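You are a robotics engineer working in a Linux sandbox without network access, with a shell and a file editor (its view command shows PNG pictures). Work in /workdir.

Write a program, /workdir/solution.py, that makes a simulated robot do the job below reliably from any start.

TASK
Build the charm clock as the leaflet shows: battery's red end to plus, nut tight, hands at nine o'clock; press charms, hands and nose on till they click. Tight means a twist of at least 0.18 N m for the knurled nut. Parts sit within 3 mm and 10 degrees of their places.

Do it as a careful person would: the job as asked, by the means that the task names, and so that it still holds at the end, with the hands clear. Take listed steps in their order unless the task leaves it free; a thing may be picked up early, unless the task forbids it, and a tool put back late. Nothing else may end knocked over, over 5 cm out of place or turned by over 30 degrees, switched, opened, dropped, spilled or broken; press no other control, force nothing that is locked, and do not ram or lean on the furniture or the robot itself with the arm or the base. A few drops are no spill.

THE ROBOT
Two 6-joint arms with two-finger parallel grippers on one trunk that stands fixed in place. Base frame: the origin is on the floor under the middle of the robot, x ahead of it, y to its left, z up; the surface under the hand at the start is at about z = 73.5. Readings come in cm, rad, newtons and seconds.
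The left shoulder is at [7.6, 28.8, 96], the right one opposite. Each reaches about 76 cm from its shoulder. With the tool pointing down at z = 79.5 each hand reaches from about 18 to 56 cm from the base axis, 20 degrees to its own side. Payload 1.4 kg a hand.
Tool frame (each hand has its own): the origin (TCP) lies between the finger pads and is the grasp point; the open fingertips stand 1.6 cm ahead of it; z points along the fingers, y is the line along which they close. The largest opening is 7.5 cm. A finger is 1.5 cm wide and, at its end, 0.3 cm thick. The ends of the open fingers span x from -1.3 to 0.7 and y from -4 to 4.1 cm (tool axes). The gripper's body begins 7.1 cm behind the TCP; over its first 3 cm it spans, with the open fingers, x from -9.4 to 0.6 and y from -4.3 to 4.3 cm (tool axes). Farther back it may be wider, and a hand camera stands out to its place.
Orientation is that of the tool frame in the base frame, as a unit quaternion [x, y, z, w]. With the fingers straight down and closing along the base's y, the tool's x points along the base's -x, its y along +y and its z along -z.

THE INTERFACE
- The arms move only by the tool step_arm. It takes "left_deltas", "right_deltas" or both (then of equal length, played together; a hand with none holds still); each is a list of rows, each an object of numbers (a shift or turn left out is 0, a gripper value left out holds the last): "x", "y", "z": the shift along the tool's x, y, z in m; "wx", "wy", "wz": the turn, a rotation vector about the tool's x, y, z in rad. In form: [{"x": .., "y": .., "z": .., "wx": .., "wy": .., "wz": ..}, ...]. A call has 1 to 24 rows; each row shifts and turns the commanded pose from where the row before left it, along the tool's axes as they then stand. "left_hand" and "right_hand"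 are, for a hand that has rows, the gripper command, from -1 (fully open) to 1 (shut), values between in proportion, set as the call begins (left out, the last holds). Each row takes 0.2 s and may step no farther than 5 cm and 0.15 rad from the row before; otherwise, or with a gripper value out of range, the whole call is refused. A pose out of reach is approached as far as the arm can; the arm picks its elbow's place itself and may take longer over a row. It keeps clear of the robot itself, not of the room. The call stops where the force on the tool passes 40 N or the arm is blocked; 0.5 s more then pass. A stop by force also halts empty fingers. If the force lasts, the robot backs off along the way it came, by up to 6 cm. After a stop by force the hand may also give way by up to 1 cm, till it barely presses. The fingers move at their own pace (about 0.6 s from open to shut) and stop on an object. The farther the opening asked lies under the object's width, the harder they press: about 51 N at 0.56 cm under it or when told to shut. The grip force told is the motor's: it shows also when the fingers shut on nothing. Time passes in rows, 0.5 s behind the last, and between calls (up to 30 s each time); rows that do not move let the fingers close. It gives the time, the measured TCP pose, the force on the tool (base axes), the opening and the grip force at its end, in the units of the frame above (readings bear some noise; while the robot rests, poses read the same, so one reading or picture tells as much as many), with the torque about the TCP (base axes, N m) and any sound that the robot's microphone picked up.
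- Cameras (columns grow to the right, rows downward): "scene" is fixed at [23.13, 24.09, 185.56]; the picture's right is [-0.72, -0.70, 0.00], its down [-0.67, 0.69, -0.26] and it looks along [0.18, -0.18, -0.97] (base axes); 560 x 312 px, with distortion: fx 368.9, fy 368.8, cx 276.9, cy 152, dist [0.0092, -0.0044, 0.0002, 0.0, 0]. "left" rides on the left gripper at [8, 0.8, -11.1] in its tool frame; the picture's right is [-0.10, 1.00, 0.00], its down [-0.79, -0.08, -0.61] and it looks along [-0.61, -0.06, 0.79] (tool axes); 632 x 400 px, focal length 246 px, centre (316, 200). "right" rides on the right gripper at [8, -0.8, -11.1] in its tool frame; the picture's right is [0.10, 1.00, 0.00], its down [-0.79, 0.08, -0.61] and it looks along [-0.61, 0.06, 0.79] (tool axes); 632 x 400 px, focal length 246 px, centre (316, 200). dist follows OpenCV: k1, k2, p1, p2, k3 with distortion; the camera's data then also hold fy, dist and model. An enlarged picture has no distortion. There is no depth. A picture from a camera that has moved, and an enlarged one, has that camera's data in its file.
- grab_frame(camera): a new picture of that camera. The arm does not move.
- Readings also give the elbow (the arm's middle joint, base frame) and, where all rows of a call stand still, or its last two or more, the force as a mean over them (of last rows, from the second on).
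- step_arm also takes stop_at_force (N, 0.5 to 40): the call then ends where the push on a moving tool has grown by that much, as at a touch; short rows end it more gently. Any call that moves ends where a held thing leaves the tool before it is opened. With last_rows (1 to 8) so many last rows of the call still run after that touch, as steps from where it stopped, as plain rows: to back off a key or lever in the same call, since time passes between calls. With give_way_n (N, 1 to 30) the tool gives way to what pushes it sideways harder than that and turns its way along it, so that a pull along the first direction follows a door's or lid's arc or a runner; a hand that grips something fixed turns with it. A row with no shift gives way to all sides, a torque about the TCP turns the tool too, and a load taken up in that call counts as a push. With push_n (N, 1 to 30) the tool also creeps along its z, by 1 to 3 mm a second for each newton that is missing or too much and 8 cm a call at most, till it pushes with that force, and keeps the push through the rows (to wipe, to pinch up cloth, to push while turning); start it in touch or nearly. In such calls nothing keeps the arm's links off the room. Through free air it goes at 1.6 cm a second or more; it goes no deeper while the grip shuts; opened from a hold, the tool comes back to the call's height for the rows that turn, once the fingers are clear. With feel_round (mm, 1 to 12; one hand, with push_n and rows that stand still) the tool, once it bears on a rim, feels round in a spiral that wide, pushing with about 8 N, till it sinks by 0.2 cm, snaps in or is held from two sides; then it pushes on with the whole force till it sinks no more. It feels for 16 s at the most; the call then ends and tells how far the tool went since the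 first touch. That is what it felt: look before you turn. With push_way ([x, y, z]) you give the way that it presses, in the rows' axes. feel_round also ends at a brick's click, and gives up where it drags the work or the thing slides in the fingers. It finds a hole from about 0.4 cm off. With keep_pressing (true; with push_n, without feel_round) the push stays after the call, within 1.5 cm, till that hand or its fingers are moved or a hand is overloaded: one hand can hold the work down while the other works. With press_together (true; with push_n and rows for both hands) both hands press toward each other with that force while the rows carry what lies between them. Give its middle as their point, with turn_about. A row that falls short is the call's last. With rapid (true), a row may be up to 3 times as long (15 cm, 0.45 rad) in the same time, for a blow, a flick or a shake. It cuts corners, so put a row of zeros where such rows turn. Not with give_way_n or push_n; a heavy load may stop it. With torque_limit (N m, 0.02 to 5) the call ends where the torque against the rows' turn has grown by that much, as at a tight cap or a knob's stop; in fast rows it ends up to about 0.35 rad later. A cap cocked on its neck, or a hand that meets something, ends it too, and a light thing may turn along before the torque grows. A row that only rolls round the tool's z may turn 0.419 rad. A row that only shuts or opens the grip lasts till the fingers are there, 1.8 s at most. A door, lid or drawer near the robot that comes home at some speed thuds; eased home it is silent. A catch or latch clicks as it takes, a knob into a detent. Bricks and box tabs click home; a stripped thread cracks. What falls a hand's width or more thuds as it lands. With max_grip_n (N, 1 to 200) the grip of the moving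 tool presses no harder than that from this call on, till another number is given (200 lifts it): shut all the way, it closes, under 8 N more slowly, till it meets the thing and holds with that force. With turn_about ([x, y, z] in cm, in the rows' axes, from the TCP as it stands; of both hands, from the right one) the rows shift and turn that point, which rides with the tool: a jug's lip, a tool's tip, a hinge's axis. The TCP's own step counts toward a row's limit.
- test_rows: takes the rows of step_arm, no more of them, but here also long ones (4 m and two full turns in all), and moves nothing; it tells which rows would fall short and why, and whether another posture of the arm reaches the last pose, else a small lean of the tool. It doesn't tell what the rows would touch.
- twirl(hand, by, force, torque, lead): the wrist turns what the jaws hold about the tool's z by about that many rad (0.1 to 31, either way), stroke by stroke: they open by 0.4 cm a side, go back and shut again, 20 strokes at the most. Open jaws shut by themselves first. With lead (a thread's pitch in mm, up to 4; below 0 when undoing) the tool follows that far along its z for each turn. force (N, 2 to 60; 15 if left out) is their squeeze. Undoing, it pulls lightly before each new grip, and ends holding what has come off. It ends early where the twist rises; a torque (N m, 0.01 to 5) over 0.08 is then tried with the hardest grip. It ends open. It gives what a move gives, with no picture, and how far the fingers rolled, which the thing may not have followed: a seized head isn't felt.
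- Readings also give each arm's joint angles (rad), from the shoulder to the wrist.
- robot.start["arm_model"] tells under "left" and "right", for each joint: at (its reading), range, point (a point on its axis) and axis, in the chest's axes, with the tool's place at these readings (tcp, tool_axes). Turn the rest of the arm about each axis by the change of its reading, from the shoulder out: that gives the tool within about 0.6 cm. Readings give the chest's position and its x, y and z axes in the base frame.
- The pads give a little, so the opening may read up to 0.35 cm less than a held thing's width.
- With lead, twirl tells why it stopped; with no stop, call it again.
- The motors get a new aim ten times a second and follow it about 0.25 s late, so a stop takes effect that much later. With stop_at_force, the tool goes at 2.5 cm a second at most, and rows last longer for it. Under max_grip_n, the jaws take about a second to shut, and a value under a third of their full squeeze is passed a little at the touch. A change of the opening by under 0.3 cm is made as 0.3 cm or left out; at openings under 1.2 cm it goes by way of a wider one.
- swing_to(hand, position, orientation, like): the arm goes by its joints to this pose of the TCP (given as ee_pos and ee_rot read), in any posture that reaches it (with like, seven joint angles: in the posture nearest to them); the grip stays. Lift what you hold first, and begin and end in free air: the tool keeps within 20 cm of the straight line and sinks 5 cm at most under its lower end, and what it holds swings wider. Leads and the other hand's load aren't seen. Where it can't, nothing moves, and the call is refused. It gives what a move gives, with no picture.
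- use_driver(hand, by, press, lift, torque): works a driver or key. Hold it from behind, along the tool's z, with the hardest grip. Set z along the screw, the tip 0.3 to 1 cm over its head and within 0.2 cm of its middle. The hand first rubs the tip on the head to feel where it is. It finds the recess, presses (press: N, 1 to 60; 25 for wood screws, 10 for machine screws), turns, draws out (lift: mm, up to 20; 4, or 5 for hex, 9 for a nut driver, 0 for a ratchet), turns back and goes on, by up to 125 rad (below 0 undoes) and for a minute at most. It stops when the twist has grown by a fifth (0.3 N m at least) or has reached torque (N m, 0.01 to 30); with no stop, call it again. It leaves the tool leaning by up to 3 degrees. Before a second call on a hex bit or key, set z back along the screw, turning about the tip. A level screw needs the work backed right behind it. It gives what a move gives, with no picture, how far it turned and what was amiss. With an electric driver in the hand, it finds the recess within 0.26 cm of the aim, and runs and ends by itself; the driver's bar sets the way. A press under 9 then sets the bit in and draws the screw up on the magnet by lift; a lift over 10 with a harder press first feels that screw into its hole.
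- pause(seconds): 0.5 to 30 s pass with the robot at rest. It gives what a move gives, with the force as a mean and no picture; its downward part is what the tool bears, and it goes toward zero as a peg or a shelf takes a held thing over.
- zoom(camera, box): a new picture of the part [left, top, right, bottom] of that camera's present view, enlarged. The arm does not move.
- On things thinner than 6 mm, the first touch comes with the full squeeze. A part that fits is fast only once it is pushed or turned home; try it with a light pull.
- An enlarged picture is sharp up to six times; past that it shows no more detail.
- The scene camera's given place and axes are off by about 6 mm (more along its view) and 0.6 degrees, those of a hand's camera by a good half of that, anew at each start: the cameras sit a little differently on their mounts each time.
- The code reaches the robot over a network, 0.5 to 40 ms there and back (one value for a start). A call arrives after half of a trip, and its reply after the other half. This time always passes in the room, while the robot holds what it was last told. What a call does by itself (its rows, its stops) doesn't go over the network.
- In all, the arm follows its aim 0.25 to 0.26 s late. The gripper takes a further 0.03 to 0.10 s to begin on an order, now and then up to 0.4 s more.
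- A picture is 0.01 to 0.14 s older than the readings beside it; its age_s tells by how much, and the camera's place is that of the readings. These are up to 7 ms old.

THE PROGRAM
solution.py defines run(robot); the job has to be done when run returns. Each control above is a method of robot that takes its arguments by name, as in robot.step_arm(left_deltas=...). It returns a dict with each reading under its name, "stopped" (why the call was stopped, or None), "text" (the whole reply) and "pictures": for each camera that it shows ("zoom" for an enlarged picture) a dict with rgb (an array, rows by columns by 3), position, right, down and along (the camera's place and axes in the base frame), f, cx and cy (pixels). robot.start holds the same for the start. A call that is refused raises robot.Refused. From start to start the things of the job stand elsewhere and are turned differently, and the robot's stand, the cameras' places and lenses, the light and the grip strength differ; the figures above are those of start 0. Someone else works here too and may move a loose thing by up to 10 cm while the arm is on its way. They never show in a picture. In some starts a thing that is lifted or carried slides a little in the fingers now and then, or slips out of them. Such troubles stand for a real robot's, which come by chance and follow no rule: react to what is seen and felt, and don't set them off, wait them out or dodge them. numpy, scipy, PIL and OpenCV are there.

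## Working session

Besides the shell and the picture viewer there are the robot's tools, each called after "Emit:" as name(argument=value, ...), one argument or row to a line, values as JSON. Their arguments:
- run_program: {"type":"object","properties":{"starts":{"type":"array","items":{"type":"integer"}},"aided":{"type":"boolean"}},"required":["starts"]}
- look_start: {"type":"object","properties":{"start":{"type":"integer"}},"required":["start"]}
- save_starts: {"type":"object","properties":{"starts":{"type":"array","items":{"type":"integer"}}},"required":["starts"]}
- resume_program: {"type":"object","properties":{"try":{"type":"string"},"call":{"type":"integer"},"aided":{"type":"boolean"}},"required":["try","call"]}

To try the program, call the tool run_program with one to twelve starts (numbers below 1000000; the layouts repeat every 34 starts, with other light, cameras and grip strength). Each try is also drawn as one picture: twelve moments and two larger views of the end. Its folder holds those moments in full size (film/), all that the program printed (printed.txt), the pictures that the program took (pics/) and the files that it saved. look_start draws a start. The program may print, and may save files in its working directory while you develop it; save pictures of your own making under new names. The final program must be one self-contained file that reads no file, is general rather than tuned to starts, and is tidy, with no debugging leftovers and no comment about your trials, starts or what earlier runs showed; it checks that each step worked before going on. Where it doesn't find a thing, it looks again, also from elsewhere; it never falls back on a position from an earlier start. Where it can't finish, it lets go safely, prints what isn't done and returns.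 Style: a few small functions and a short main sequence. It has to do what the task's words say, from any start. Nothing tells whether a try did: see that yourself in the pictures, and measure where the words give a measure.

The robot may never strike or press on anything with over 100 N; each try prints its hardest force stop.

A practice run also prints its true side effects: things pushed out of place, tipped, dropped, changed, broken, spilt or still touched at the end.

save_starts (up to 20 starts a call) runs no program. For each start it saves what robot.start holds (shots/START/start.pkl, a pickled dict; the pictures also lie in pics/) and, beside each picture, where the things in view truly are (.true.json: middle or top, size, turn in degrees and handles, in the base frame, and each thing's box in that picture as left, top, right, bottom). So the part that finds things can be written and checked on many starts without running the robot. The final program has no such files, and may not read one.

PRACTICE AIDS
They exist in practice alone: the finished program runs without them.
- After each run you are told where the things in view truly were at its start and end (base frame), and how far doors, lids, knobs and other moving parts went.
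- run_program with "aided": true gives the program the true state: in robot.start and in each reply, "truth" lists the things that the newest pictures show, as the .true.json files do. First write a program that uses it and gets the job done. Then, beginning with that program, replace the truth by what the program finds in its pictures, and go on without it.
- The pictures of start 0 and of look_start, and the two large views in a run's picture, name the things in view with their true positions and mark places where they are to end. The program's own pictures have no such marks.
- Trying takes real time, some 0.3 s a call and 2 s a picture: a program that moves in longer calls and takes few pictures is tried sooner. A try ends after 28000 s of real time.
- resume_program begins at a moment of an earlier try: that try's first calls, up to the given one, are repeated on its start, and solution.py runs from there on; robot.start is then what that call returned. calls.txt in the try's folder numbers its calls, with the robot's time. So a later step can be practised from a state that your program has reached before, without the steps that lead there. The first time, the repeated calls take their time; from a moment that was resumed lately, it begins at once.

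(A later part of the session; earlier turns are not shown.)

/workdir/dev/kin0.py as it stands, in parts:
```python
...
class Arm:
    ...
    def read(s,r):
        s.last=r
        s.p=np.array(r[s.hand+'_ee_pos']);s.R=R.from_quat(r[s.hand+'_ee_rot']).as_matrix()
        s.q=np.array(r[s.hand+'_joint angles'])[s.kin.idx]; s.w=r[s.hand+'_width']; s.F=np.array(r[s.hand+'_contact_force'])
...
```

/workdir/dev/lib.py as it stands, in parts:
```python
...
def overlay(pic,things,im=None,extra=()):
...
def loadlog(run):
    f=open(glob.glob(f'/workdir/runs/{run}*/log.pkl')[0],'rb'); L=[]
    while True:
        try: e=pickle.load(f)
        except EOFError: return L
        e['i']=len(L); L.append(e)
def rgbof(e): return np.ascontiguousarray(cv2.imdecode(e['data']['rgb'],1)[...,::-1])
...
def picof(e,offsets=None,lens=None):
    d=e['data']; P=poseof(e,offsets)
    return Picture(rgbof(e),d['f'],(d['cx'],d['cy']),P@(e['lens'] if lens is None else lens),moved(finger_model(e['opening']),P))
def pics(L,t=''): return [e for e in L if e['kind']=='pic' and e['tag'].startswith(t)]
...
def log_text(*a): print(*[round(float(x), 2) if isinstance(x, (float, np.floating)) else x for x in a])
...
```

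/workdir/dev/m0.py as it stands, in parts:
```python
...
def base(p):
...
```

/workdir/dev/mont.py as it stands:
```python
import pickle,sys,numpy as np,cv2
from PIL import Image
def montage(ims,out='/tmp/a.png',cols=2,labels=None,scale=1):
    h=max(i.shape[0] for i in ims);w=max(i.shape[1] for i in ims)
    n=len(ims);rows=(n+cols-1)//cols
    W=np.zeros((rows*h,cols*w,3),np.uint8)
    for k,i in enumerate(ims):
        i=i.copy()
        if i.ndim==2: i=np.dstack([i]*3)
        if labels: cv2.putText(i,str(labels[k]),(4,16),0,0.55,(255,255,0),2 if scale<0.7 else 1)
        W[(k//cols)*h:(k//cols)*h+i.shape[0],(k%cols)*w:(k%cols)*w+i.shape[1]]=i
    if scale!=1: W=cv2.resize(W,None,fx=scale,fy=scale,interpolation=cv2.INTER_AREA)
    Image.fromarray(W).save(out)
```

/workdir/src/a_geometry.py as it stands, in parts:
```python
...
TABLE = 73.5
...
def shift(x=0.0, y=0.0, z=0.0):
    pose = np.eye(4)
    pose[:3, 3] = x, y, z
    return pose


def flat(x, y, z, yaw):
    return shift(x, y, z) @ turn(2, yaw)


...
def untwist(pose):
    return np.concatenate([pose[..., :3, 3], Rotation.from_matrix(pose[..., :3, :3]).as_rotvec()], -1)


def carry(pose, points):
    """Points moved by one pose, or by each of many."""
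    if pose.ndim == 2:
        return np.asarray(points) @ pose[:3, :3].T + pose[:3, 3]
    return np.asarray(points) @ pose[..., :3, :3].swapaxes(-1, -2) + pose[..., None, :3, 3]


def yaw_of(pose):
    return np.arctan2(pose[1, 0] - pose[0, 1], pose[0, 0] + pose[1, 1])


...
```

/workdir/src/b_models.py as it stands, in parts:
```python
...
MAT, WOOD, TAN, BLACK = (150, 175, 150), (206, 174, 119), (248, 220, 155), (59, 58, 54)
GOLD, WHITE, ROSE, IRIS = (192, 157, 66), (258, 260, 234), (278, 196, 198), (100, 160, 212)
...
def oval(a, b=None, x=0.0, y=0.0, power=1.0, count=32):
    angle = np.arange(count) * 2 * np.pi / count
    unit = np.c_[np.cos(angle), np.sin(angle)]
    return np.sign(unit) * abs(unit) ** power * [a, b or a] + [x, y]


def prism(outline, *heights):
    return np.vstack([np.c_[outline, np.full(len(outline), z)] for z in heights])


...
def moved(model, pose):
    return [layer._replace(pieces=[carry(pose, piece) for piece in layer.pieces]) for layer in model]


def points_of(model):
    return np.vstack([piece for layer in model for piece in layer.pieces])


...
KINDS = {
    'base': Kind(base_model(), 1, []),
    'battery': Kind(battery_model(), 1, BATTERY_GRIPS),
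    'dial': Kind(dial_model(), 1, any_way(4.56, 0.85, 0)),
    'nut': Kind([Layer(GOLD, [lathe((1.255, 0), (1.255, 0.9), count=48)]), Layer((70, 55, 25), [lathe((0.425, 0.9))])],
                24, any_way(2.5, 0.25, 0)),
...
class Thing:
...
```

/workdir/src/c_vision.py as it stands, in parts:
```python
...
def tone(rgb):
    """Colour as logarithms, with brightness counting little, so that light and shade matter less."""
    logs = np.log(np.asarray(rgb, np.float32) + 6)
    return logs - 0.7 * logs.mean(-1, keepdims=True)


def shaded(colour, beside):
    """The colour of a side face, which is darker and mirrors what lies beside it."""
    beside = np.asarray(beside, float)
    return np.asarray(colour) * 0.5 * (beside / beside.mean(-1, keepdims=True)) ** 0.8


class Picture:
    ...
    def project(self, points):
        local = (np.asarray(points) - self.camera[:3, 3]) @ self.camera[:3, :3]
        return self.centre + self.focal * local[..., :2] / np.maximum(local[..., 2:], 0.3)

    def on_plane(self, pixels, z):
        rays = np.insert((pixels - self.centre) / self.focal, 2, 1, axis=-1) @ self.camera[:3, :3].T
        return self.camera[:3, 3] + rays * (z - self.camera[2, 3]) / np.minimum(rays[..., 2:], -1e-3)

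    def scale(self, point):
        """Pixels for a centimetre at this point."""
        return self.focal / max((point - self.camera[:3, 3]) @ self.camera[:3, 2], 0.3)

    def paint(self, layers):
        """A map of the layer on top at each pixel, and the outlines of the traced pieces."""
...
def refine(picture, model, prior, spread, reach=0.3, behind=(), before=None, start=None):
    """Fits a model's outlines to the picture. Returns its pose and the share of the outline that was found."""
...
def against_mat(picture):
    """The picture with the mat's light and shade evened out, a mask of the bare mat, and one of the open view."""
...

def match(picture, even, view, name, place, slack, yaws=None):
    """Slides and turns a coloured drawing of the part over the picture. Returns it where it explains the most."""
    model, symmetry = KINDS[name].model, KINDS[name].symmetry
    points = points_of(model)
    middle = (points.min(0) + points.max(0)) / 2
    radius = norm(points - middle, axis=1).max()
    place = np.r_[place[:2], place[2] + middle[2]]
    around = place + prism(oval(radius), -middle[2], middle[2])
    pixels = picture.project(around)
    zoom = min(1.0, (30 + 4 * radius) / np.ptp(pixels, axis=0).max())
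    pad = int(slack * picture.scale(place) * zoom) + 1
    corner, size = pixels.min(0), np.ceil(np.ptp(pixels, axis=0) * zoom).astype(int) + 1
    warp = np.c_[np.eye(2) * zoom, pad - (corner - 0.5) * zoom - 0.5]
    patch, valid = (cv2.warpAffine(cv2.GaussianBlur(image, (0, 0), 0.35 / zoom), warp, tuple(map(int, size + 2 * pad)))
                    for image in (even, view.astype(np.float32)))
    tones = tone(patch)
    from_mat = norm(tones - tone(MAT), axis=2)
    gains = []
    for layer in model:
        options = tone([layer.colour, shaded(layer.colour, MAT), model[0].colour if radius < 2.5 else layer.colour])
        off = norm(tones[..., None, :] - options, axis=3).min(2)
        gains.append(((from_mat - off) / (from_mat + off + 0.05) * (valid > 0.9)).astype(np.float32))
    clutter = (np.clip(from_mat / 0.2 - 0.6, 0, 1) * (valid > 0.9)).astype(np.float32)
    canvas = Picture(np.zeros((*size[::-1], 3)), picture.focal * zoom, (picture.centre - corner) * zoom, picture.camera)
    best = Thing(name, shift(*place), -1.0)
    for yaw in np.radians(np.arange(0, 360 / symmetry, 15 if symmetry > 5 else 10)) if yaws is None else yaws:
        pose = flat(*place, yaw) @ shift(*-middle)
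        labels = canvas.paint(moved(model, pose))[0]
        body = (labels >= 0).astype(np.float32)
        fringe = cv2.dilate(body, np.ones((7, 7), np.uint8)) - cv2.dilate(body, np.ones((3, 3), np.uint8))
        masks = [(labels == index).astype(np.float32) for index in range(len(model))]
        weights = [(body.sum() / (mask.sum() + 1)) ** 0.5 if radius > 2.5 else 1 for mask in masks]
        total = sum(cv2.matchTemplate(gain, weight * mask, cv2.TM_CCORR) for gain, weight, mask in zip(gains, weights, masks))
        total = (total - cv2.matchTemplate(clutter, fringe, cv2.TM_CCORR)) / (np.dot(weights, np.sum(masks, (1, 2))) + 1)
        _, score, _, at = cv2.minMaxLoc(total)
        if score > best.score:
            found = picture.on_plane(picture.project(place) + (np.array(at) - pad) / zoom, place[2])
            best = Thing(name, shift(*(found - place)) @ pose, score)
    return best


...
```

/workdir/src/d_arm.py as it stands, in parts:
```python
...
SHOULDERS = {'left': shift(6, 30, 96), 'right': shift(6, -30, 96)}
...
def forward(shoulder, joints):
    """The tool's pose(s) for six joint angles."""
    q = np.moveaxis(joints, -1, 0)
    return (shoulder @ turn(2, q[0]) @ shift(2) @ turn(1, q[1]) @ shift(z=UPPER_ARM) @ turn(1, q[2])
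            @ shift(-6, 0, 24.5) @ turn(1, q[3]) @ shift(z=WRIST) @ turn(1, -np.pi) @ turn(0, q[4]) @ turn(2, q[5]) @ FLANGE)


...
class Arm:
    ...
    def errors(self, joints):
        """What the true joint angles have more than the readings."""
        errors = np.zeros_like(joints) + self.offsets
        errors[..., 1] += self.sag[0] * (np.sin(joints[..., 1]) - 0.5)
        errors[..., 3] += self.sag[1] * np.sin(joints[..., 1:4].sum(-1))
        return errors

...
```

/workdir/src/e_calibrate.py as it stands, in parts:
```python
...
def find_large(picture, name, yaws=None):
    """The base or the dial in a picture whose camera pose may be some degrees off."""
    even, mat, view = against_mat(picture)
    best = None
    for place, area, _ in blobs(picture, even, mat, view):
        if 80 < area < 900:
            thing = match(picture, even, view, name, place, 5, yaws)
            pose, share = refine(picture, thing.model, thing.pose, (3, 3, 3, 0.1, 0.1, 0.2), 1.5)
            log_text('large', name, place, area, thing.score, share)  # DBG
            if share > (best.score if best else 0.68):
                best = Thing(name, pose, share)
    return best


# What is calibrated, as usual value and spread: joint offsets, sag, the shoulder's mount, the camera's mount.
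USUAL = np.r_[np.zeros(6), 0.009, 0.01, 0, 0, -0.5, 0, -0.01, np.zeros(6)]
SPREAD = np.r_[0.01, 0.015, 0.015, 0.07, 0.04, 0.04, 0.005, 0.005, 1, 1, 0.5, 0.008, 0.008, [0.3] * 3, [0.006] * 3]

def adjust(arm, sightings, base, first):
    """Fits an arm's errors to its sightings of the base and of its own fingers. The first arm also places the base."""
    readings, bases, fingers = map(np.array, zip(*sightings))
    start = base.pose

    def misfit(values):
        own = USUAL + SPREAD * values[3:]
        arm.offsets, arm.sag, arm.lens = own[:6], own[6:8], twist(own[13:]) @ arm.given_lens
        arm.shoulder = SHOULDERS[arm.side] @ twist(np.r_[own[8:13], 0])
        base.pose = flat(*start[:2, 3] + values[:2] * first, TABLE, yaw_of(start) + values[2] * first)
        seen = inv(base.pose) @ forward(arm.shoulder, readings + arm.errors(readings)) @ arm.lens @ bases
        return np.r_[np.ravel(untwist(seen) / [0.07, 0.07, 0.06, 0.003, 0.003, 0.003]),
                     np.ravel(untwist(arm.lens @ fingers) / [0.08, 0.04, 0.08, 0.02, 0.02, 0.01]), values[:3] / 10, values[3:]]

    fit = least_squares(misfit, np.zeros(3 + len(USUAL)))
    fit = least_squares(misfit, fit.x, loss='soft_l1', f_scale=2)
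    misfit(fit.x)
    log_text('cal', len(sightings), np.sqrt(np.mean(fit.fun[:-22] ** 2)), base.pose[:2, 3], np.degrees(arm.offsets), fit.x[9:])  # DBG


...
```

Emit:
run_program(
  starts=[2,5,8,11,14,17],
)

```text
start 2: the program ran to its end; ended at 142 s after 91 calls; force stops 0; side effects: none; picture: runs/011_start2/film.png
truly, at the start (base frame, cm): bear face dial middle [37.5, 33.0, 74.3], turned 82.0 degrees; clock battery middle [60.6, 19.0, 74.2], turned -11.0 degrees; knurled nut middle [64.6, -6.8, 73.9], turned -180.0 degrees; red bear charm middle [41.1, -27.7, 74.0], turned 65.0 degrees; pink heart charm middle [30.1, -0.5, 74.0], turned -112.0 degrees; gold star charm middle [45.1, -21.8, 74.0], turned 161.0 degrees; yellow bear charm middle [35.8, -40.2, 74.0], turned 141.0 degrees; gold star charm middle [42.0, -38.7, 74.0], turned 84.0 degrees; pink heart charm middle [55.1, -26.3, 74.0], turned -85.0 degrees; blue bear charm middle [33.2, -11.7, 74.0], turned 18.0 degrees; pink heart charm middle [38.9, -20.2, 74.0], turned -99.0 degrees; gold star charm middle [28.9, -25.9, 74.0], turned 68.0 degrees; green bear charm middle [52.7, -12.2, 74.0], turned -88.0 degrees; gold star charm middle [51.8, -36.5, 74.0], turned -98.0 degrees; pink heart charm middle [38.5, -9.2, 74.0], turned -123.0 degrees; hour hand middle [52.4, -21.5, 73.9], turned 176.0 degrees
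truly, at the end (base frame, cm): bear face dial middle [37.5, 33.0, 74.3], turned 82.0 degrees; clock battery middle [60.6, 19.0, 74.2], turned -11.0 degrees; knurled nut middle [64.6, -6.8, 73.9], turned -180.0 degrees; red bear charm middle [41.1, -27.7, 74.0], turned 65.0 degrees; pink heart charm middle [30.1, -0.5, 74.0], turned -112.0 degrees; gold star charm middle [45.1, -21.8, 74.0], turned 161.0 degrees; yellow bear charm middle [35.8, -40.2, 74.0], turned 141.0 degrees; gold star charm middle [42.0, -38.7, 74.0], turned 84.0 degrees; pink heart charm middle [55.1, -26.3, 74.0], turned -85.0 degrees; blue bear charm middle [33.2, -11.7, 74.0], turned 18.0 degrees; pink heart charm middle [38.9, -20.2, 74.0], turned -99.0 degrees; gold star charm middle [28.9, -25.9, 74.0], turned 68.0 degrees; green bear charm middle [52.7, -12.2, 74.0], turned -88.0 degrees; gold star charm middle [51.8, -36.5, 74.0], turned -98.0 degrees; pink heart charm middle [38.5, -9.2, 74.0], turned -123.0 degrees; hour hand middle [52.4, -21.5, 73.9], turned 176.0 degrees

start 5: the program crashed; ended at 95 s after 54 calls; force stops 0; side effects: none; picture: runs/011_start5/film.png
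truly, at the start (base frame, cm): bear face dial middle [44.0, 30.6, 74.3], turned 159.0 degrees; clock battery middle [69.5, 20.6, 74.2], turned 121.0 degrees; knurled nut middle [64.4, 6.7, 73.9], turned 28.0 degrees; red bear charm middle [38.7, -12.3, 74.0], turned -77.0 degrees; pink heart charm middle [45.3, -12.7, 74.0], turned -82.0 degrees; gold star charm middle [54.7, -19.0, 74.0], turned -149.0 degrees; yellow bear charm middle [56.4, -41.7, 74.0], turned 11.0 degrees; gold star charm middle [37.1, -29.8, 74.0], turned -123.0 degrees; pink heart charm middle [49.0, -22.3, 74.0], turned -74.0 degrees; blue bear charm middle [32.7, -10.4, 74.0], turned -104.0 degrees; pink heart charm middle [41.5, -18.8, 74.0], turned -95.0 degrees; gold star charm middle [37.4, -24.5, 74.0], turned -72.0 degrees; green bear charm middle [54.6, -9.5, 74.0], turned -9.0 degrees; gold star charm middle [41.1, -35.2, 74.0], turned 153.0 degrees; pink heart charm middle [49.8, -13.0, 74.0], turned -95.0 degrees; hour hand middle [63.9, -11.8, 73.9], turned 64.0 degrees
truly, at the end (base frame, cm): bear face dial middle [44.0, 30.6, 74.3], turned 159.0 degrees; clock battery middle [69.5, 20.6, 74.2], turned 121.0 degrees; knurled nut middle [64.4, 6.7, 73.9], turned 28.0 degrees; red bear charm middle [38.7, -12.3, 74.0], turned -77.0 degrees; pink heart charm middle [45.3, -12.7, 74.0], turned -82.0 degrees; gold star charm middle [54.7, -19.0, 74.0], turned -149.0 degrees; yellow bear charm middle [56.4, -41.7, 74.0], turned 11.0 degrees; gold star charm middle [37.1, -29.8, 74.0], turned -123.0 degrees; pink heart charm middle [49.0, -22.3, 74.0], turned -74.0 degrees; blue bear charm middle [32.7, -10.4, 74.0], turned -104.0 degrees; pink heart charm middle [41.5, -18.8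, 74.0], turned -95.0 degrees; gold star charm middle [37.4, -24.5, 74.0], turned -72.0 degrees; green bear charm middle [54.6, -9.5, 74.0], turned -9.0 degrees; gold star charm middle [41.1, -35.2, 74.0], turned 153.0 degrees; pink heart charm middle [49.8, -13.0, 74.0], turned -95.0 degrees; hour hand middle [63.9, -11.8, 73.9], turned 64.0 degrees
Traceback (most recent call last):
  File "solution.py", line 799, in run
    calibrate(arm,base,arm is arms[0])
    ~~~~~~~~~^^^^^^^^^^^^^^^^^^^^^^^^^
  File "solution.py", line 762, in calibrate
    raise Trouble(f'the {arm.side} arm could not be calibrated')
<run_path>.Trouble: the left arm could not be calibrated

start 8: the program ran to its end; ended at 129 s after 84 calls; force stops 0; side effects: none; picture: runs/011_start8/film.png
truly, at the start (base frame, cm): bear face dial middle [42.0, 31.5, 74.3], turned 39.0 degrees; clock battery middle [61.0, 8.4, 74.2], turned 150.0 degrees; knurled nut middle [67.6, -6.3, 73.9], turned -16.0 degrees; red bear charm middle [45.7, -28.1, 74.0], turned 5.0 degrees; pink heart charm middle [51.8, -16.5, 74.0], turned -54.0 degrees; gold star charm middle [52.3, -27.3, 74.0], turned 81.0 degrees; yellow bear charm middle [30.5, -35.7, 74.0], turned 135.0 degrees; gold star charm middle [41.3, -37.9, 74.0], turned -64.0 degrees; pink heart charm middle [59.3, -27.8, 74.0], turned -116.0 degrees; blue bear charm middle [31.0, -22.6, 74.0], turned -107.0 degrees; pink heart charm middle [39.8, -17.8, 74.0], turned -116.0 degrees; gold star charm middle [40.8, -27.0, 74.0], turned -101.0 degrees; green bear charm middle [61.0, -3.8, 74.0], turned -42.0 degrees; gold star charm middle [57.0, -35.7, 74.0], turned -61.0 degrees; pink heart charm middle [46.5, -13.5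, 74.0], turned -78.0 degrees; hour hand middle [62.4, -12.9, 73.9], turned 164.0 degrees
truly, at the end (base frame, cm): bear face dial middle [42.0, 31.5, 74.3], turned 39.0 degrees; clock battery middle [61.0, 8.4, 74.2], turned 150.0 degrees; knurled nut middle [67.6, -6.3, 73.9], turned -16.0 degrees; red bear charm middle [45.7, -28.1, 74.0], turned 5.0 degrees; pink heart charm middle [51.8, -16.5, 74.0], turned -54.0 degrees; gold star charm middle [52.3, -27.3, 74.0], turned 81.0 degrees; yellow bear charm middle [30.5, -35.7, 74.0], turned 135.0 degrees; gold star charm middle [41.3, -37.9, 74.0], turned -64.0 degrees; pink heart charm middle [59.3, -27.8, 74.0], turned -116.0 degrees; blue bear charm middle [31.0, -22.6, 74.0], turned -107.0 degrees; pink heart charm middle [39.8, -17.8, 74.0], turned -116.0 degrees; gold star charm middle [40.8, -27.0, 74.0], turned -101.0 degrees; green bear charm middle [61.0, -3.8, 74.0], turned -42.0 degrees; gold star charm middle [57.0, -35.7, 74.0], turned -61.0 degrees; pink heart charm middle [46.5, -13.5, 74.0], turned -78.0 degrees; hour hand middle [62.4, -12.9, 73.9], turned 164.0 degrees

start 11: the program ran to its end; ended at 139 s after 91 calls; force stops 0; side effects: none; picture: runs/011_start11/film.png
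truly, at the start (base frame, cm): bear face dial middle [49.2, 32.1, 74.3], turned -13.0 degrees; clock battery middle [46.0, 14.7, 74.2], turned 90.0 degrees; knurled nut middle [62.7, -1.4, 73.9], turned -101.0 degrees; red bear charm middle [55.0, -23.5, 74.0], turned -115.0 degrees; pink heart charm middle [31.5, -9.5, 74.0], turned -108.0 degrees; gold star charm middle [52.6, -15.2, 74.0], turned 112.0 degrees; yellow bear charm middle [37.8, -36.3, 74.0], turned -114.0 degrees; gold star charm middle [48.6, -25.6, 74.0], turned -6.0 degrees; pink heart charm middle [38.9, -30.8, 74.0], turned -79.0 degrees; blue bear charm middle [29.3, -18.1, 74.0], turned -150.0 degrees; pink heart charm middle [40.5, -22.4, 74.0], turned -98.0 degrees; gold star charm middle [18.4, -15.6, 74.0], turned -124.0 degrees; green bear charm middle [60.1, -13.3, 74.0], turned -93.0 degrees; gold star charm middle [45.5, -45.2, 74.0], turned 112.0 degrees; pink heart charm middle [43.3, -15.9, 74.0], turned -78.0 degrees; hour hand middle [65.8, -18.8, 73.9], turned -76.0 degrees
truly, at the end (base frame, cm): bear face dial middle [49.2, 32.1, 74.3], turned -13.0 degrees; clock battery middle [46.0, 14.7, 74.2], turned 90.0 degrees; knurled nut middle [62.7, -1.4, 73.9], turned -101.0 degrees; red bear charm middle [55.0, -23.5, 74.0], turned -115.0 degrees; pink heart charm middle [31.5, -9.5, 74.0], turned -108.0 degrees; gold star charm middle [52.6, -15.2, 74.0], turned 112.0 degrees; yellow bear charm middle [37.8, -36.3, 74.0], turned -114.0 degrees; gold star charm middle [48.6, -25.6, 74.0], turned -6.0 degrees; pink heart charm middle [38.9, -30.8, 74.0], turned -79.0 degrees; blue bear charm middle [29.3, -18.1, 74.0], turned -150.0 degrees; pink heart charm middle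 [40.5, -22.4, 74.0], turned -98.0 degrees; gold star charm middle [18.4, -15.6, 74.0], turned -124.0 degrees; green bear charm middle [60.1, -13.3, 74.0], turned -93.0 degrees; gold star charm middle [45.5, -45.2, 74.0], turned 112.0 degrees; pink heart charm middle [43.3, -15.9, 74.0], turned -78.0 degrees; hour hand middle [65.8, -18.8, 73.9], turned -76.0 degrees

start 14: the program ran to its end; ended at 137 s after 87 calls; force stops 0; side effects: none; picture: runs/011_start14/film.png
truly, at the start (base frame, cm): bear face dial middle [43.2, 29.6, 74.3], turned 31.0 degrees; clock battery middle [64.2, 3.3, 74.2], turned 172.0 degrees; knurled nut middle [63.8, -2.3, 73.9], turned 154.0 degrees; red bear charm middle [34.0, -28.9, 74.0], turned -112.0 degrees; pink heart charm middle [39.7, -18.3, 74.0], turned -121.0 degrees; gold star charm middle [56.1, -21.7, 74.0], turned -70.0 degrees; yellow bear charm middle [29.3, -37.9, 74.0], turned 146.0 degrees; gold star charm middle [55.9, -36.8, 74.0], turned -40.0 degrees; pink heart charm middle [53.5, -28.5, 74.0], turned -56.0 degrees; blue bear charm middle [49.5, -17.5, 74.0], turned -110.0 degrees; pink heart charm middle [48.3, -23.4, 74.0], turned -117.0 degrees; gold star charm middle [42.1, -25.3, 74.0], turned 133.0 degrees; green bear charm middle [56.9, -14.4, 74.0], turned -178.0 degrees; gold star charm middle [59.0, -31.1, 74.0], turned 157.0 degrees; pink heart charm middle [37.6, -12.6, 74.0], turned -75.0 degrees; hour hand middle [64.8, -12.7, 73.9], turned -159.0 degrees
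truly, at the end (base frame, cm): bear face dial middle [43.2, 29.6, 74.3], turned 31.0 degrees; clock battery middle [64.2, 3.3, 74.2], turned 172.0 degrees; knurled nut middle [63.8, -2.3, 73.9], turned 154.0 degrees; red bear charm middle [34.0, -28.9, 74.0], turned -112.0 degrees; pink heart charm middle [39.7, -18.3, 74.0], turned -121.0 degrees; gold star charm middle [56.1, -21.7, 74.0], turned -70.0 degrees; yellow bear charm middle [29.3, -37.9, 74.0], turned 146.0 degrees; gold star charm middle [55.9, -36.8, 74.0], turned -40.0 degrees; pink heart charm middle [53.5, -28.5, 74.0], turned -56.0 degrees; blue bear charm middle [49.5, -17.5, 74.0], turned -110.0 degrees; pink heart charm middle [48.3, -23.4, 74.0], turned -117.0 degrees; gold star charm middle [42.1, -25.3, 74.0], turned 133.0 degrees; green bear charm middle [56.9, -14.4, 74.0], turned -178.0 degrees; gold star charm middle [59.0, -31.1, 74.0], turned 157.0 degrees; pink heart charm middle [37.6, -12.6, 74.0], turned -75.0 degrees; hour hand middle [64.8, -12.7, 73.9], turned -159.0 degrees

start 17: the program ran to its end; ended at 140 s after 87 calls; force stops 0; side effects: none; picture: runs/011_start17/film.png
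truly, at the start (base frame, cm): bear face dial middle [45.0, 33.2, 74.3], turned -39.0 degrees; clock battery middle [66.5, 14.5, 74.2], turned 98.0 degrees; knurled nut middle [65.3, 3.5, 73.9], turned -5.0 degrees; red bear charm middle [48.9, -28.9, 74.0], turned -73.0 degrees; pink heart charm middle [44.9, -14.9, 74.0], turned -68.0 degrees; gold star charm middle [55.8, -17.6, 74.0], turned -63.0 degrees; yellow bear charm middle [31.2, -39.4, 74.0], turned -36.0 degrees; gold star charm middle [35.2, -33.9, 74.0], turned -170.0 degrees; pink heart charm middle [44.0, -24.2, 74.0], turned -72.0 degrees; blue bear charm middle [34.4, -10.4, 74.0], turned -47.0 degrees; pink heart charm middle [59.6, -8.9, 74.0], turned -68.0 degrees; gold star charm middle [49.2, -20.3, 74.0], turned -164.0 degrees; green bear charm middle [65.2, -6.5, 74.0], turned 160.0 degrees; gold star charm middle [55.0, -30.6, 74.0], turned 73.0 degrees; pink heart charm middle [51.3, -12.4, 74.0], turned -115.0 degrees; hour hand middle [66.4, -15.5, 73.9], turned 70.0 degrees
truly, at the end (base frame, cm): bear face dial middle [45.0, 33.2, 74.3], turned -39.0 degrees; clock battery middle [66.5, 14.5, 74.2], turned 98.0 degrees; knurled nut middle [65.3, 3.5, 73.9], turned -5.0 degrees; red bear charm middle [48.9, -28.9, 74.0], turned -73.0 degrees; pink heart charm middle [44.9, -14.9, 74.0], turned -68.0 degrees; gold star charm middle [55.8, -17.6, 74.0], turned -63.0 degrees; yellow bear charm middle [31.2, -39.4, 74.0], turned -36.0 degrees; gold star charm middle [35.2, -33.9, 74.0], turned -170.0 degrees; pink heart charm middle [44.0, -24.2, 74.0], turned -72.0 degrees; blue bear charm middle [34.4, -10.4, 74.0], turned -47.0 degrees; pink heart charm middle [59.6, -8.9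, 74.0], turned -68.0 degrees; gold star charm middle [49.2, -20.3, 74.0], turned -164.0 degrees; green bear charm middle [65.2, -6.5, 74.0], turned 160.0 degrees; gold star charm middle [55.0, -30.6, 74.0], turned 73.0 degrees; pink heart charm middle [51.3, -12.4, 74.0], turned -115.0 degrees; hour hand middle [66.4, -15.5, 73.9], turned 70.0 degrees
```

```bash
cd /workdir; for r in runs/011*; do echo $r; grep -v large $r/text.txt | awk '/seen/{s=s" "$3"/"$4} /cal/{if($3==1 && l) print l; l=$0} END{print l; print s}'; done
```

```text
runs/011_start11
[31] cal 8 0.38 [45.49 -1.26] [-0.01  0.37 -0.24  0.02 -3.5   2.68] [-0.44  0.08 -0.    0.    0.28  1.87 -1.08 -1.   -0.45  0.18  0.19 -0.98 -0.3 ]
[78] cal 8 0.46 [45.49 -1.26] [-1.07  0.43 -1.1  -3.43 -1.24  0.97] [-0.29  0.15 -3.04 -0.28  0.07  0.23 -0.16 -0.38  0.72 -1.49 -0.4   0.82  0.12]
 0.83/0.89 0.91/0.86 0.9/0.89 0.87/0.96 0.9/0.86 0.9/0.96 0.85/0.87 0.78/0.93 None/0.87 0.9/0.83 0.97/0.9 0.83/0.97 0.96/0.94 0.89/0.95 0.91/0.97 0.93/0.91 0.91/0.91
runs/011_start14
[31] cal 8 0.38 [46.22  0.26] [-0.01 -0.12  0.15 -0.83  0.82 -0.78] [-0.74  0.44 -0.   -0.    0.82  0.89  0.4   0.32 -0.43 -0.33 -0.65 -0.35  0.55]
[74] cal 8 0.42 [46.22  0.26] [ 0.03 -0.18  0.48  0.91  0.5   0.96] [-0.99  0.56  1.09  0.07  0.76 -0.55  0.79  0.63  0.28 -1.04  0.17  0.72  0.05]
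 0.88/0.99 0.91/0.9 0.88/0.97 0.95/0.93 0.9/0.9 0.81/0.96 0.84/0.98 0.87/0.95 0.88/0.86 0.89/0.85 0.86/0.99 0.89/0.96 0.9/0.99 0.87/1.0 0.81/0.95 0.91/0.92
runs/011_start17
[33] cal 8 0.33 [49.94  5.56] [-0.    0.41 -0.43  3.71  2.48  2.59] [-0.01 -0.04  0.   -0.   -0.19  0.56 -0.56  1.39  0.64 -1.1  -0.08 -0.26 -0.29]
[74] cal 8 0.36 [49.94  5.56] [ 0.38  0.13 -0.01  1.71  0.52 -1.03] [-0.59  0.34  0.22 -0.1   0.51 -0.4   0.4  -0.51  0.13  0.17 -0.37  0.7   0.  ]
 0.92/0.99 0.91/0.97 0.96/0.96 0.91/0.98 0.9/0.93 0.88/0.94 0.91/0.93 0.86/0.96 0.91/0.95 0.86/0.86 0.86/0.99 0.91/0.99 0.92/0.94 0.94/0.96 0.9/1.0 0.95/0.87
runs/011_start2
[32] cal 8 0.37 [44.22  4.47] [-0.   -0.07  0.31  3.35 -1.68 -1.03] [-1.02  0.42  0.   -0.    0.44  0.49  0.98 -0.68 -1.   -0.71 -0.16 -0.8  -0.17]
[78] cal 8 1.06 [44.22  4.47] [-0.63  0.99 -2.3  -4.29 -0.18  1.47] [ 0.58 -0.92 -4.83 -0.39  0.67 -0.85  0.74 -0.02 -0.73  1.17  0.6   0.05  0.23]
 0.87/0.91 0.9/0.87 0.88/1.0 0.87/0.97 0.87/0.93 0.89/0.86 0.86/0.99 0.92/0.89 0.87/0.98 0.9/0.89 0.86/0.99 0.11/0.95 0.92/0.98 0.82/0.99 0.87/0.84 0.88/0.96 0.86/0.96
runs/011_start5

 None/0.9 None/0.94 None/0.81 None/0.96 None/0.94 None/0.89 None/0.85 None/0.91 None/0.92 None/0.92 None/0.95 None/0.9 None/0.96 None/0.91
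runs/011_start8
[30] cal 8 0.33 [46.56  0.85] [-0.01  0.15  0.1  -0.9   3.06 -0.22] [-0.8   0.73  0.    0.    0.93  0.81  0.08 -0.99  0.23  0.94 -0.04 -0.65  0.1 ]
[71] cal 8 0.34 [46.56  0.85] [ 1.15  0.08  0.06 -0.37 -1.31 -3.19] [-0.96  0.38  0.89  0.2   0.51 -0.84 -0.38 -0.21  0.53  1.2   0.24 -0.79 -0.16]
 0.89/0.92 0.85/0.81 0.9/0.94 0.84/0.99 0.88/1.0 0.91/0.96 0.84/0.89 0.75/0.97 0.89/0.85 0.91/0.99 0.88/0.98 0.91/0.93 0.89/0.93 0.83/1.0 0.93/0.87 0.9/0.98
```

```bash
cd /workdir/dev; head -12 ../runs/011_start5/text.txt; cat > t.py <<'EOF'
from lib import *
L=loadlog('011_start5'); e=pics(L)[0]; p=picof(e); b=find_large(p,'base'); ims=[overlay(p,[b]),rgbof(pics(L)[1])]
for k in (2,8,11,14,17):
    L=loadlog(f'011_start{k}'); ims+=[rgbof(e)[::-1,::-1] for e in pics(L,'leaflet')]
L=loadlog(f'011_start2'); ims.append(rgbof(pics(L,'cal')[11]));L=loadlog(f'011_start11'); ims.append(rgbof(pics(L,'cal')[8]))
montage(ims,'/tmp/a.png',3,None,0.8)
EOF
python t.py
```

```text
[3] large base [42.89 31.21 73.5 ] 429.26 0.21 0.1
[3] large base [54.4   7.52 73.5 ] 345.47 0.3 0.53
[5] large base [41.98 31.94 73.5 ] 324.77 0.26 0.33
[5] large base [52.55 11.42 73.5 ] 87.84 0.17 0.68
[8] large base [49.44  6.05 73.5 ] 270.68 0.2 0.58
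[8] large base [78.47 18.42 73.5 ] 81.19 -0.0 0.2
[8] seen None 0.9
[11] large base [52.29  5.46 73.5 ] 305.57 0.32 0.53
[11] seen None 0.94
[15] large base [47.37  8.67 73.5 ] 381.01 0.2 0.5
[15] seen None 0.81
[19] large base [52.17  6.36 73.5 ] 262.62 0.22 0.64
large base [42.89 31.21 73.5 ] 429.26 0.21 0.1
large base [54.4   7.52 73.5 ] 345.47 0.3 0.53Traceback (most recent call last):
  File "/workdir/dev/t.py", line 2, in <module>
    L=loadlog('011_start5'); e=pics(L)[0]; p=picof(e); b=find_large(p,'base'); ims=[overlay(p,[b]),rgbof(pics(L)[1])]
                                                                                    ~~~~~~~^^^^^^^
  File "/workdir/dev/lib.py", line 11, in overlay
    P=outline_samples(pic,L,range(len(L)))[0]
                                  ~~~^^^
TypeError: object of type 'NoneType' has no len()
```

View /tmp/a.png

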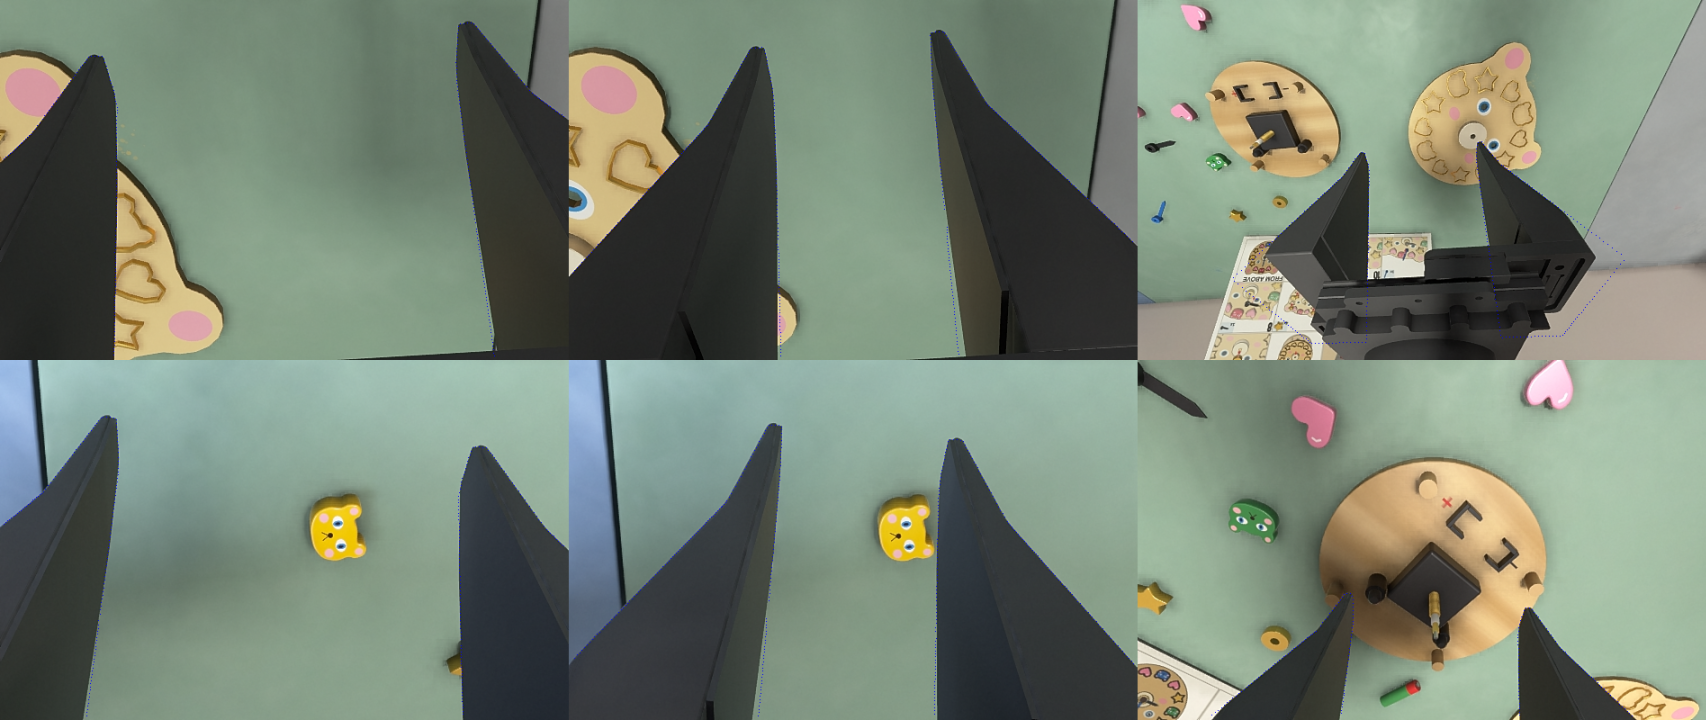

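```bash
cd /workdir; python - <<'EOF'
s=open('src/c_vision.py').read()
a=s.index('def match(')
s=s[:a]+'''def match(picture, even, view, name, place, slack, yaws=None):
    """Slides and turns a coloured drawing of the part over the picture. Returns the likeliest poses, with scores."""
    model, symmetry = KINDS[name].model, KINDS[name].symmetry
    points = points_of(model)
    middle = (points.min(0) + points.max(0)) / 2
    radius = norm(points - middle, axis=1).max()
    place = np.r_[place[:2], place[2] + middle[2]]
    pixels = picture.project(place + prism(oval(radius), -middle[2], middle[2]))
    zoom = min(1.0, (34 + 3 * radius) / np.ptp(pixels, axis=0).max())
    pad = int(slack * picture.scale(place) * zoom) + 1
    corner, size = pixels.min(0) - 4 / zoom, np.ceil(np.ptp(pixels, axis=0) * zoom).astype(int) + 9
    warp = np.c_[np.eye(2) * zoom, pad - (corner - 0.5) * zoom - 0.5]
    patch, valid = (cv2.warpAffine(cv2.GaussianBlur(image, (0, 0), 0.3 / zoom), warp, tuple(map(int, size + 2 * pad)))
                    for image in (even, view.astype(np.float32)))
    tones = tone(patch)
    from_mat = norm(tones - tone(MAT), axis=2)
    gains = []
    for layer in model:
        off = unlike(tones, layer.colour)
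        gains.append(((from_mat - off) / (from_mat + off + 0.05) * (valid > 0.9)).astype(np.float32))
    clutter = (np.clip(from_mat / 0.2 - 0.6, 0, 1) * (valid > 0.9)).astype(np.float32)
    canvas = Picture(np.zeros((*size[::-1], 3)), picture.focal * zoom, (picture.centre - corner) * zoom, picture.camera)
    found = []
    for yaw in np.radians(np.arange(0, 360 / symmetry, 15 if symmetry > 5 else 10)) if yaws is None else yaws:
        pose = flat(*place, yaw) @ shift(*-middle)
        labels = canvas.paint(moved(model, pose))[0]
        body = (labels >= 0).astype(np.float32)
        fringe = cv2.dilate(body, np.ones((7, 7), np.uint8)) - cv2.dilate(body, np.ones((3, 3), np.uint8))
        total = sum(cv2.matchTemplate(gain, (labels == index).astype(np.float32), cv2.TM_CCORR) for index, gain in enumerate(gains))
        _, score, _, at = cv2.minMaxLoc((total - 0.5 * cv2.matchTemplate(clutter, fringe, cv2.TM_CCORR)) / (body.sum() + 1))
        moved_to = picture.on_plane(picture.project(place) + (np.array(at) - pad) / zoom, place[2])
        found.append(Thing(name, shift(*(moved_to - place)) @ pose, score))
    scores = np.array([thing.score for thing in found])
    peaks = (scores >= ndimage.maximum_filter1d(scores, 5, mode='wrap')) & (scores > scores.max() - 0.1)
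    return [found[index] for index in np.argsort(-scores) if peaks[index]][:4]


def unlike(tones, colour):
    """How far tones are from a colour in light, in shade or in glare."""
    looks = [colour, shaded(colour, MAT), np.multiply(colour, 0.6), np.add(colour, 70), WHITE]
    return (norm(tones[..., None, :] - tone(looks), axis=-1) + [0, 0.03, 0.03, 0.05, 0.12]).min(-1)


def blobs(picture, even, mat, view):
    """Patches that stand out from the mat: the place on the table, the area in cm2 and the tones of each."""
    solid = cv2.morphologyEx((view & ~mat).astype(np.uint8), cv2.MORPH_OPEN, np.ones((2, 2), np.uint8))
    count, labels, stats, centres = cv2.connectedComponentsWithStats(solid)
    for index in range(1, count):
        place = picture.on_plane(centres[index] + 0.5, TABLE + 0.5) - [0, 0, 0.5]
        if stats[index, 4] > 25 and 12 < place[0] < 82 and abs(place[1]) < 68:
            yield place, stats[index, 4] / picture.scale(place) ** 2, tone(even[labels == index])


def identify(picture, even, view, name, place, slack, spread, reach, yaws=None):
    """The best fit of a kind of thing near a place. Its score is the share of its outline that shows."""
    best, rank = Thing(name, shift(*place)), 0
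    for guess in match(picture, even, view, name, place, slack, yaws):
        if guess.score > 0.08:
            pose, share = refine(picture, guess.model, guess.pose, spread, reach)
            if share + guess.score > rank:
                best, rank = Thing(name, pose, share), share + guess.score
                best.match = guess.score  # DBG
    return best, rank


def spot(picture, names):
    """The small parts that lie on the mat in this picture."""
    even, mat, view = against_mat(picture)
    found = []
    for place, area, tones in blobs(picture, even, mat, view):
        if 1.0 < area < 30:
            fits = [identify(picture, even, view, name, place, 0.8 if area < 12 else 2.5, (0.3, 0.3, 0.4, 0.01, 0.01, 0.15), 0.2)
                    for name in names if np.mean(unlike(tones, KINDS[name].model[0].colour) < 0.3) > 0.25]
            for thing, rank in sorted(fits, key=lambda fit: -fit[1]):
                thing.rank = rank  # DBG
                if thing.score > 0.6 and rank > 0.9 and all(norm(middle_of(thing) - middle_of(other)) > 2 for other in found):
                    found.append(thing)
    return found


def middle_of(thing):
    points = carry(thing.pose, points_of(thing.model))
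    return (points.min(0) + points.max(0)) / 2


'''
open('src/c_vision.py','w').write(s)
s=open('src/e_calibrate.py').read()
a=s.index("    best = None\n"); b=s.index("# What is calibrated")
s=s[:a]+'''    fits = [identify(picture, even, view, name, place, 5, (3, 3, 3, 0.1, 0.1, 0.2), 1.2, yaws)[0]
            for place, area, _ in blobs(picture, even, mat, view) if 120 < area < 900]
    log_text('large', name, [round(thing.score, 2) for thing in fits])  # DBG
    return max((thing for thing in fits if thing.score > 0.72), key=lambda thing: thing.score, default=None)


'''+s[b:]
s=s.replace("0.005, 0.005, 1, 1, 0.5,","0.005, 0.005, 3, 3, 0.6,")
s=s.replace("""                     np.ravel(untwist(arm.lens @ fingers) / [0.08, 0.04, 0.08, 0.02, 0.02, 0.01]), values[:3] / 10, values[3:]]""",
"""                     np.ravel(untwist(arm.lens @ fingers) / [0.08, 0.04, 0.08, 0.02, 0.02, 0.01]),
                     (forward(arm.shoulder, ahead + arm.errors(ahead)) - forward(SHOULDERS[arm.side], ahead))[:2, 3] / 0.8,
                     values[:3] / 10, values[3:]]""").replace("    start = base.pose\n","    start, ahead = base.pose, np.array([0, 0.7, 1.3, 1.14, 0, 0])\n").replace("fit.fun[:-22]","fit.fun[:-24]")
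open('src/e_calibrate.py','w').write(s)
EOF
cd dev; cat > t.py <<'EOF'
from lib import *
ims=[]
for run in sorted(glob.glob('../runs/01[01]*')):
    run=run.split('/')[-1]; L=loadlog(run)
    for e in pics(L,'find')+pics(L,'cal')[:1]:
        p=picof(e); t=time.time(); b=find_large(p,'base'); print('   ',run,e['tag'],round(time.time()-t,1),b and (b.pose[:3,3],round(np.degrees(yaw_of(b.pose))),round(b.match,2)))
        if run=='011_start5': ims.append(overlay(p,[b] if b else []))
for k in (2,8,11,14,17):
    L=loadlog(f'011_start{k}'); ims+=[rgbof(e)[::-1,::-1] for e in pics(L,'leaflet')]
montage(ims,'/tmp/a.png',3,None,0.8)
EOF
python t.py | paste - - 
```

```text
large base [0.22, 0.92, 0.0]	    010_start0 find 1.4 (array([46.62, -0.96, 73.94]), -90, 0.51)
large base [0.91]	    010_start0 cal 0.8 (array([45.86, -2.14, 74.12]), -91, 0.51)
large base [0.2, 0.88]	    010_start1 find 1.0 (array([51.62, 10.34, 73.71]), -88, 0.37)
large base [0.9]	    010_start1 cal 0.8 (array([50.98,  9.57, 74.01]), -88, 0.28)
large base [0.43, 0.88]	    010_start2 find 1.2 (array([47.07,  5.35, 73.12]), -89, 0.57)
large base [0.87]	    010_start2 cal 0.9 (array([46.81,  4.11, 73.7 ]), -89, 0.47)
large base [0.21, 0.91, 0.0]	    010_start3 find 1.9 (array([46.39, 10.38, 73.76]), -92, 0.38)
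large base [0.88]	    010_start3 cal 1.0 (array([46.65,  9.61, 74.07]), -92, 0.36)
large base [0.77, 0.21, 0.0]	    011_start11 find 1.4 (array([44.09,  1.02, 72.48]), -94, 0.09)
large base [0.83]	    011_start11 cal 0.7 (array([46.15,  0.28, 73.77]), -93, 0.32)
large base [0.34, 0.91, 0.0]	    011_start14 find 1.4 (array([45.72, -0.26, 73.64]), -89, 0.46)
large base [0.88, 0.0]	    011_start14 cal 1.1 (array([45.65,  0.08, 73.26]), -89, 0.27)
large base [0.27, 0.94]	    011_start17 find 1.1 (array([51.33,  2.98, 74.38]), -92, 0.48)
large base [0.92]	    011_start17 cal 0.8 (array([51.42,  2.6 , 73.99]), -92, 0.33)
large base [0.42, 0.91]	    011_start2 find 1.2 (array([46.97,  5.22, 73.1 ]), -90, 0.57)
large base [0.87]	    011_start2 cal 1.1 (array([46.81,  4.15, 73.71]), -89, 0.46)
large base [0.12, 0.87]	    011_start5 find 1.5 (array([51.38,  5.49, 73.13]), -87, 0.38)
large base [0.39]	    011_start5 find 0.6 None
large base [0.87]	    011_start5 cal 0.8 (array([51.09,  4.97, 73.19]), -88, 0.25)
large base [0.23, 0.9]	    011_start8 find 1.1 (array([45.05, -1.17, 74.77]), -89, 0.44)
large base [0.89]	    011_start8 cal 0.8 (array([44.68, -0.27, 73.54]), -90, 0.22)
```

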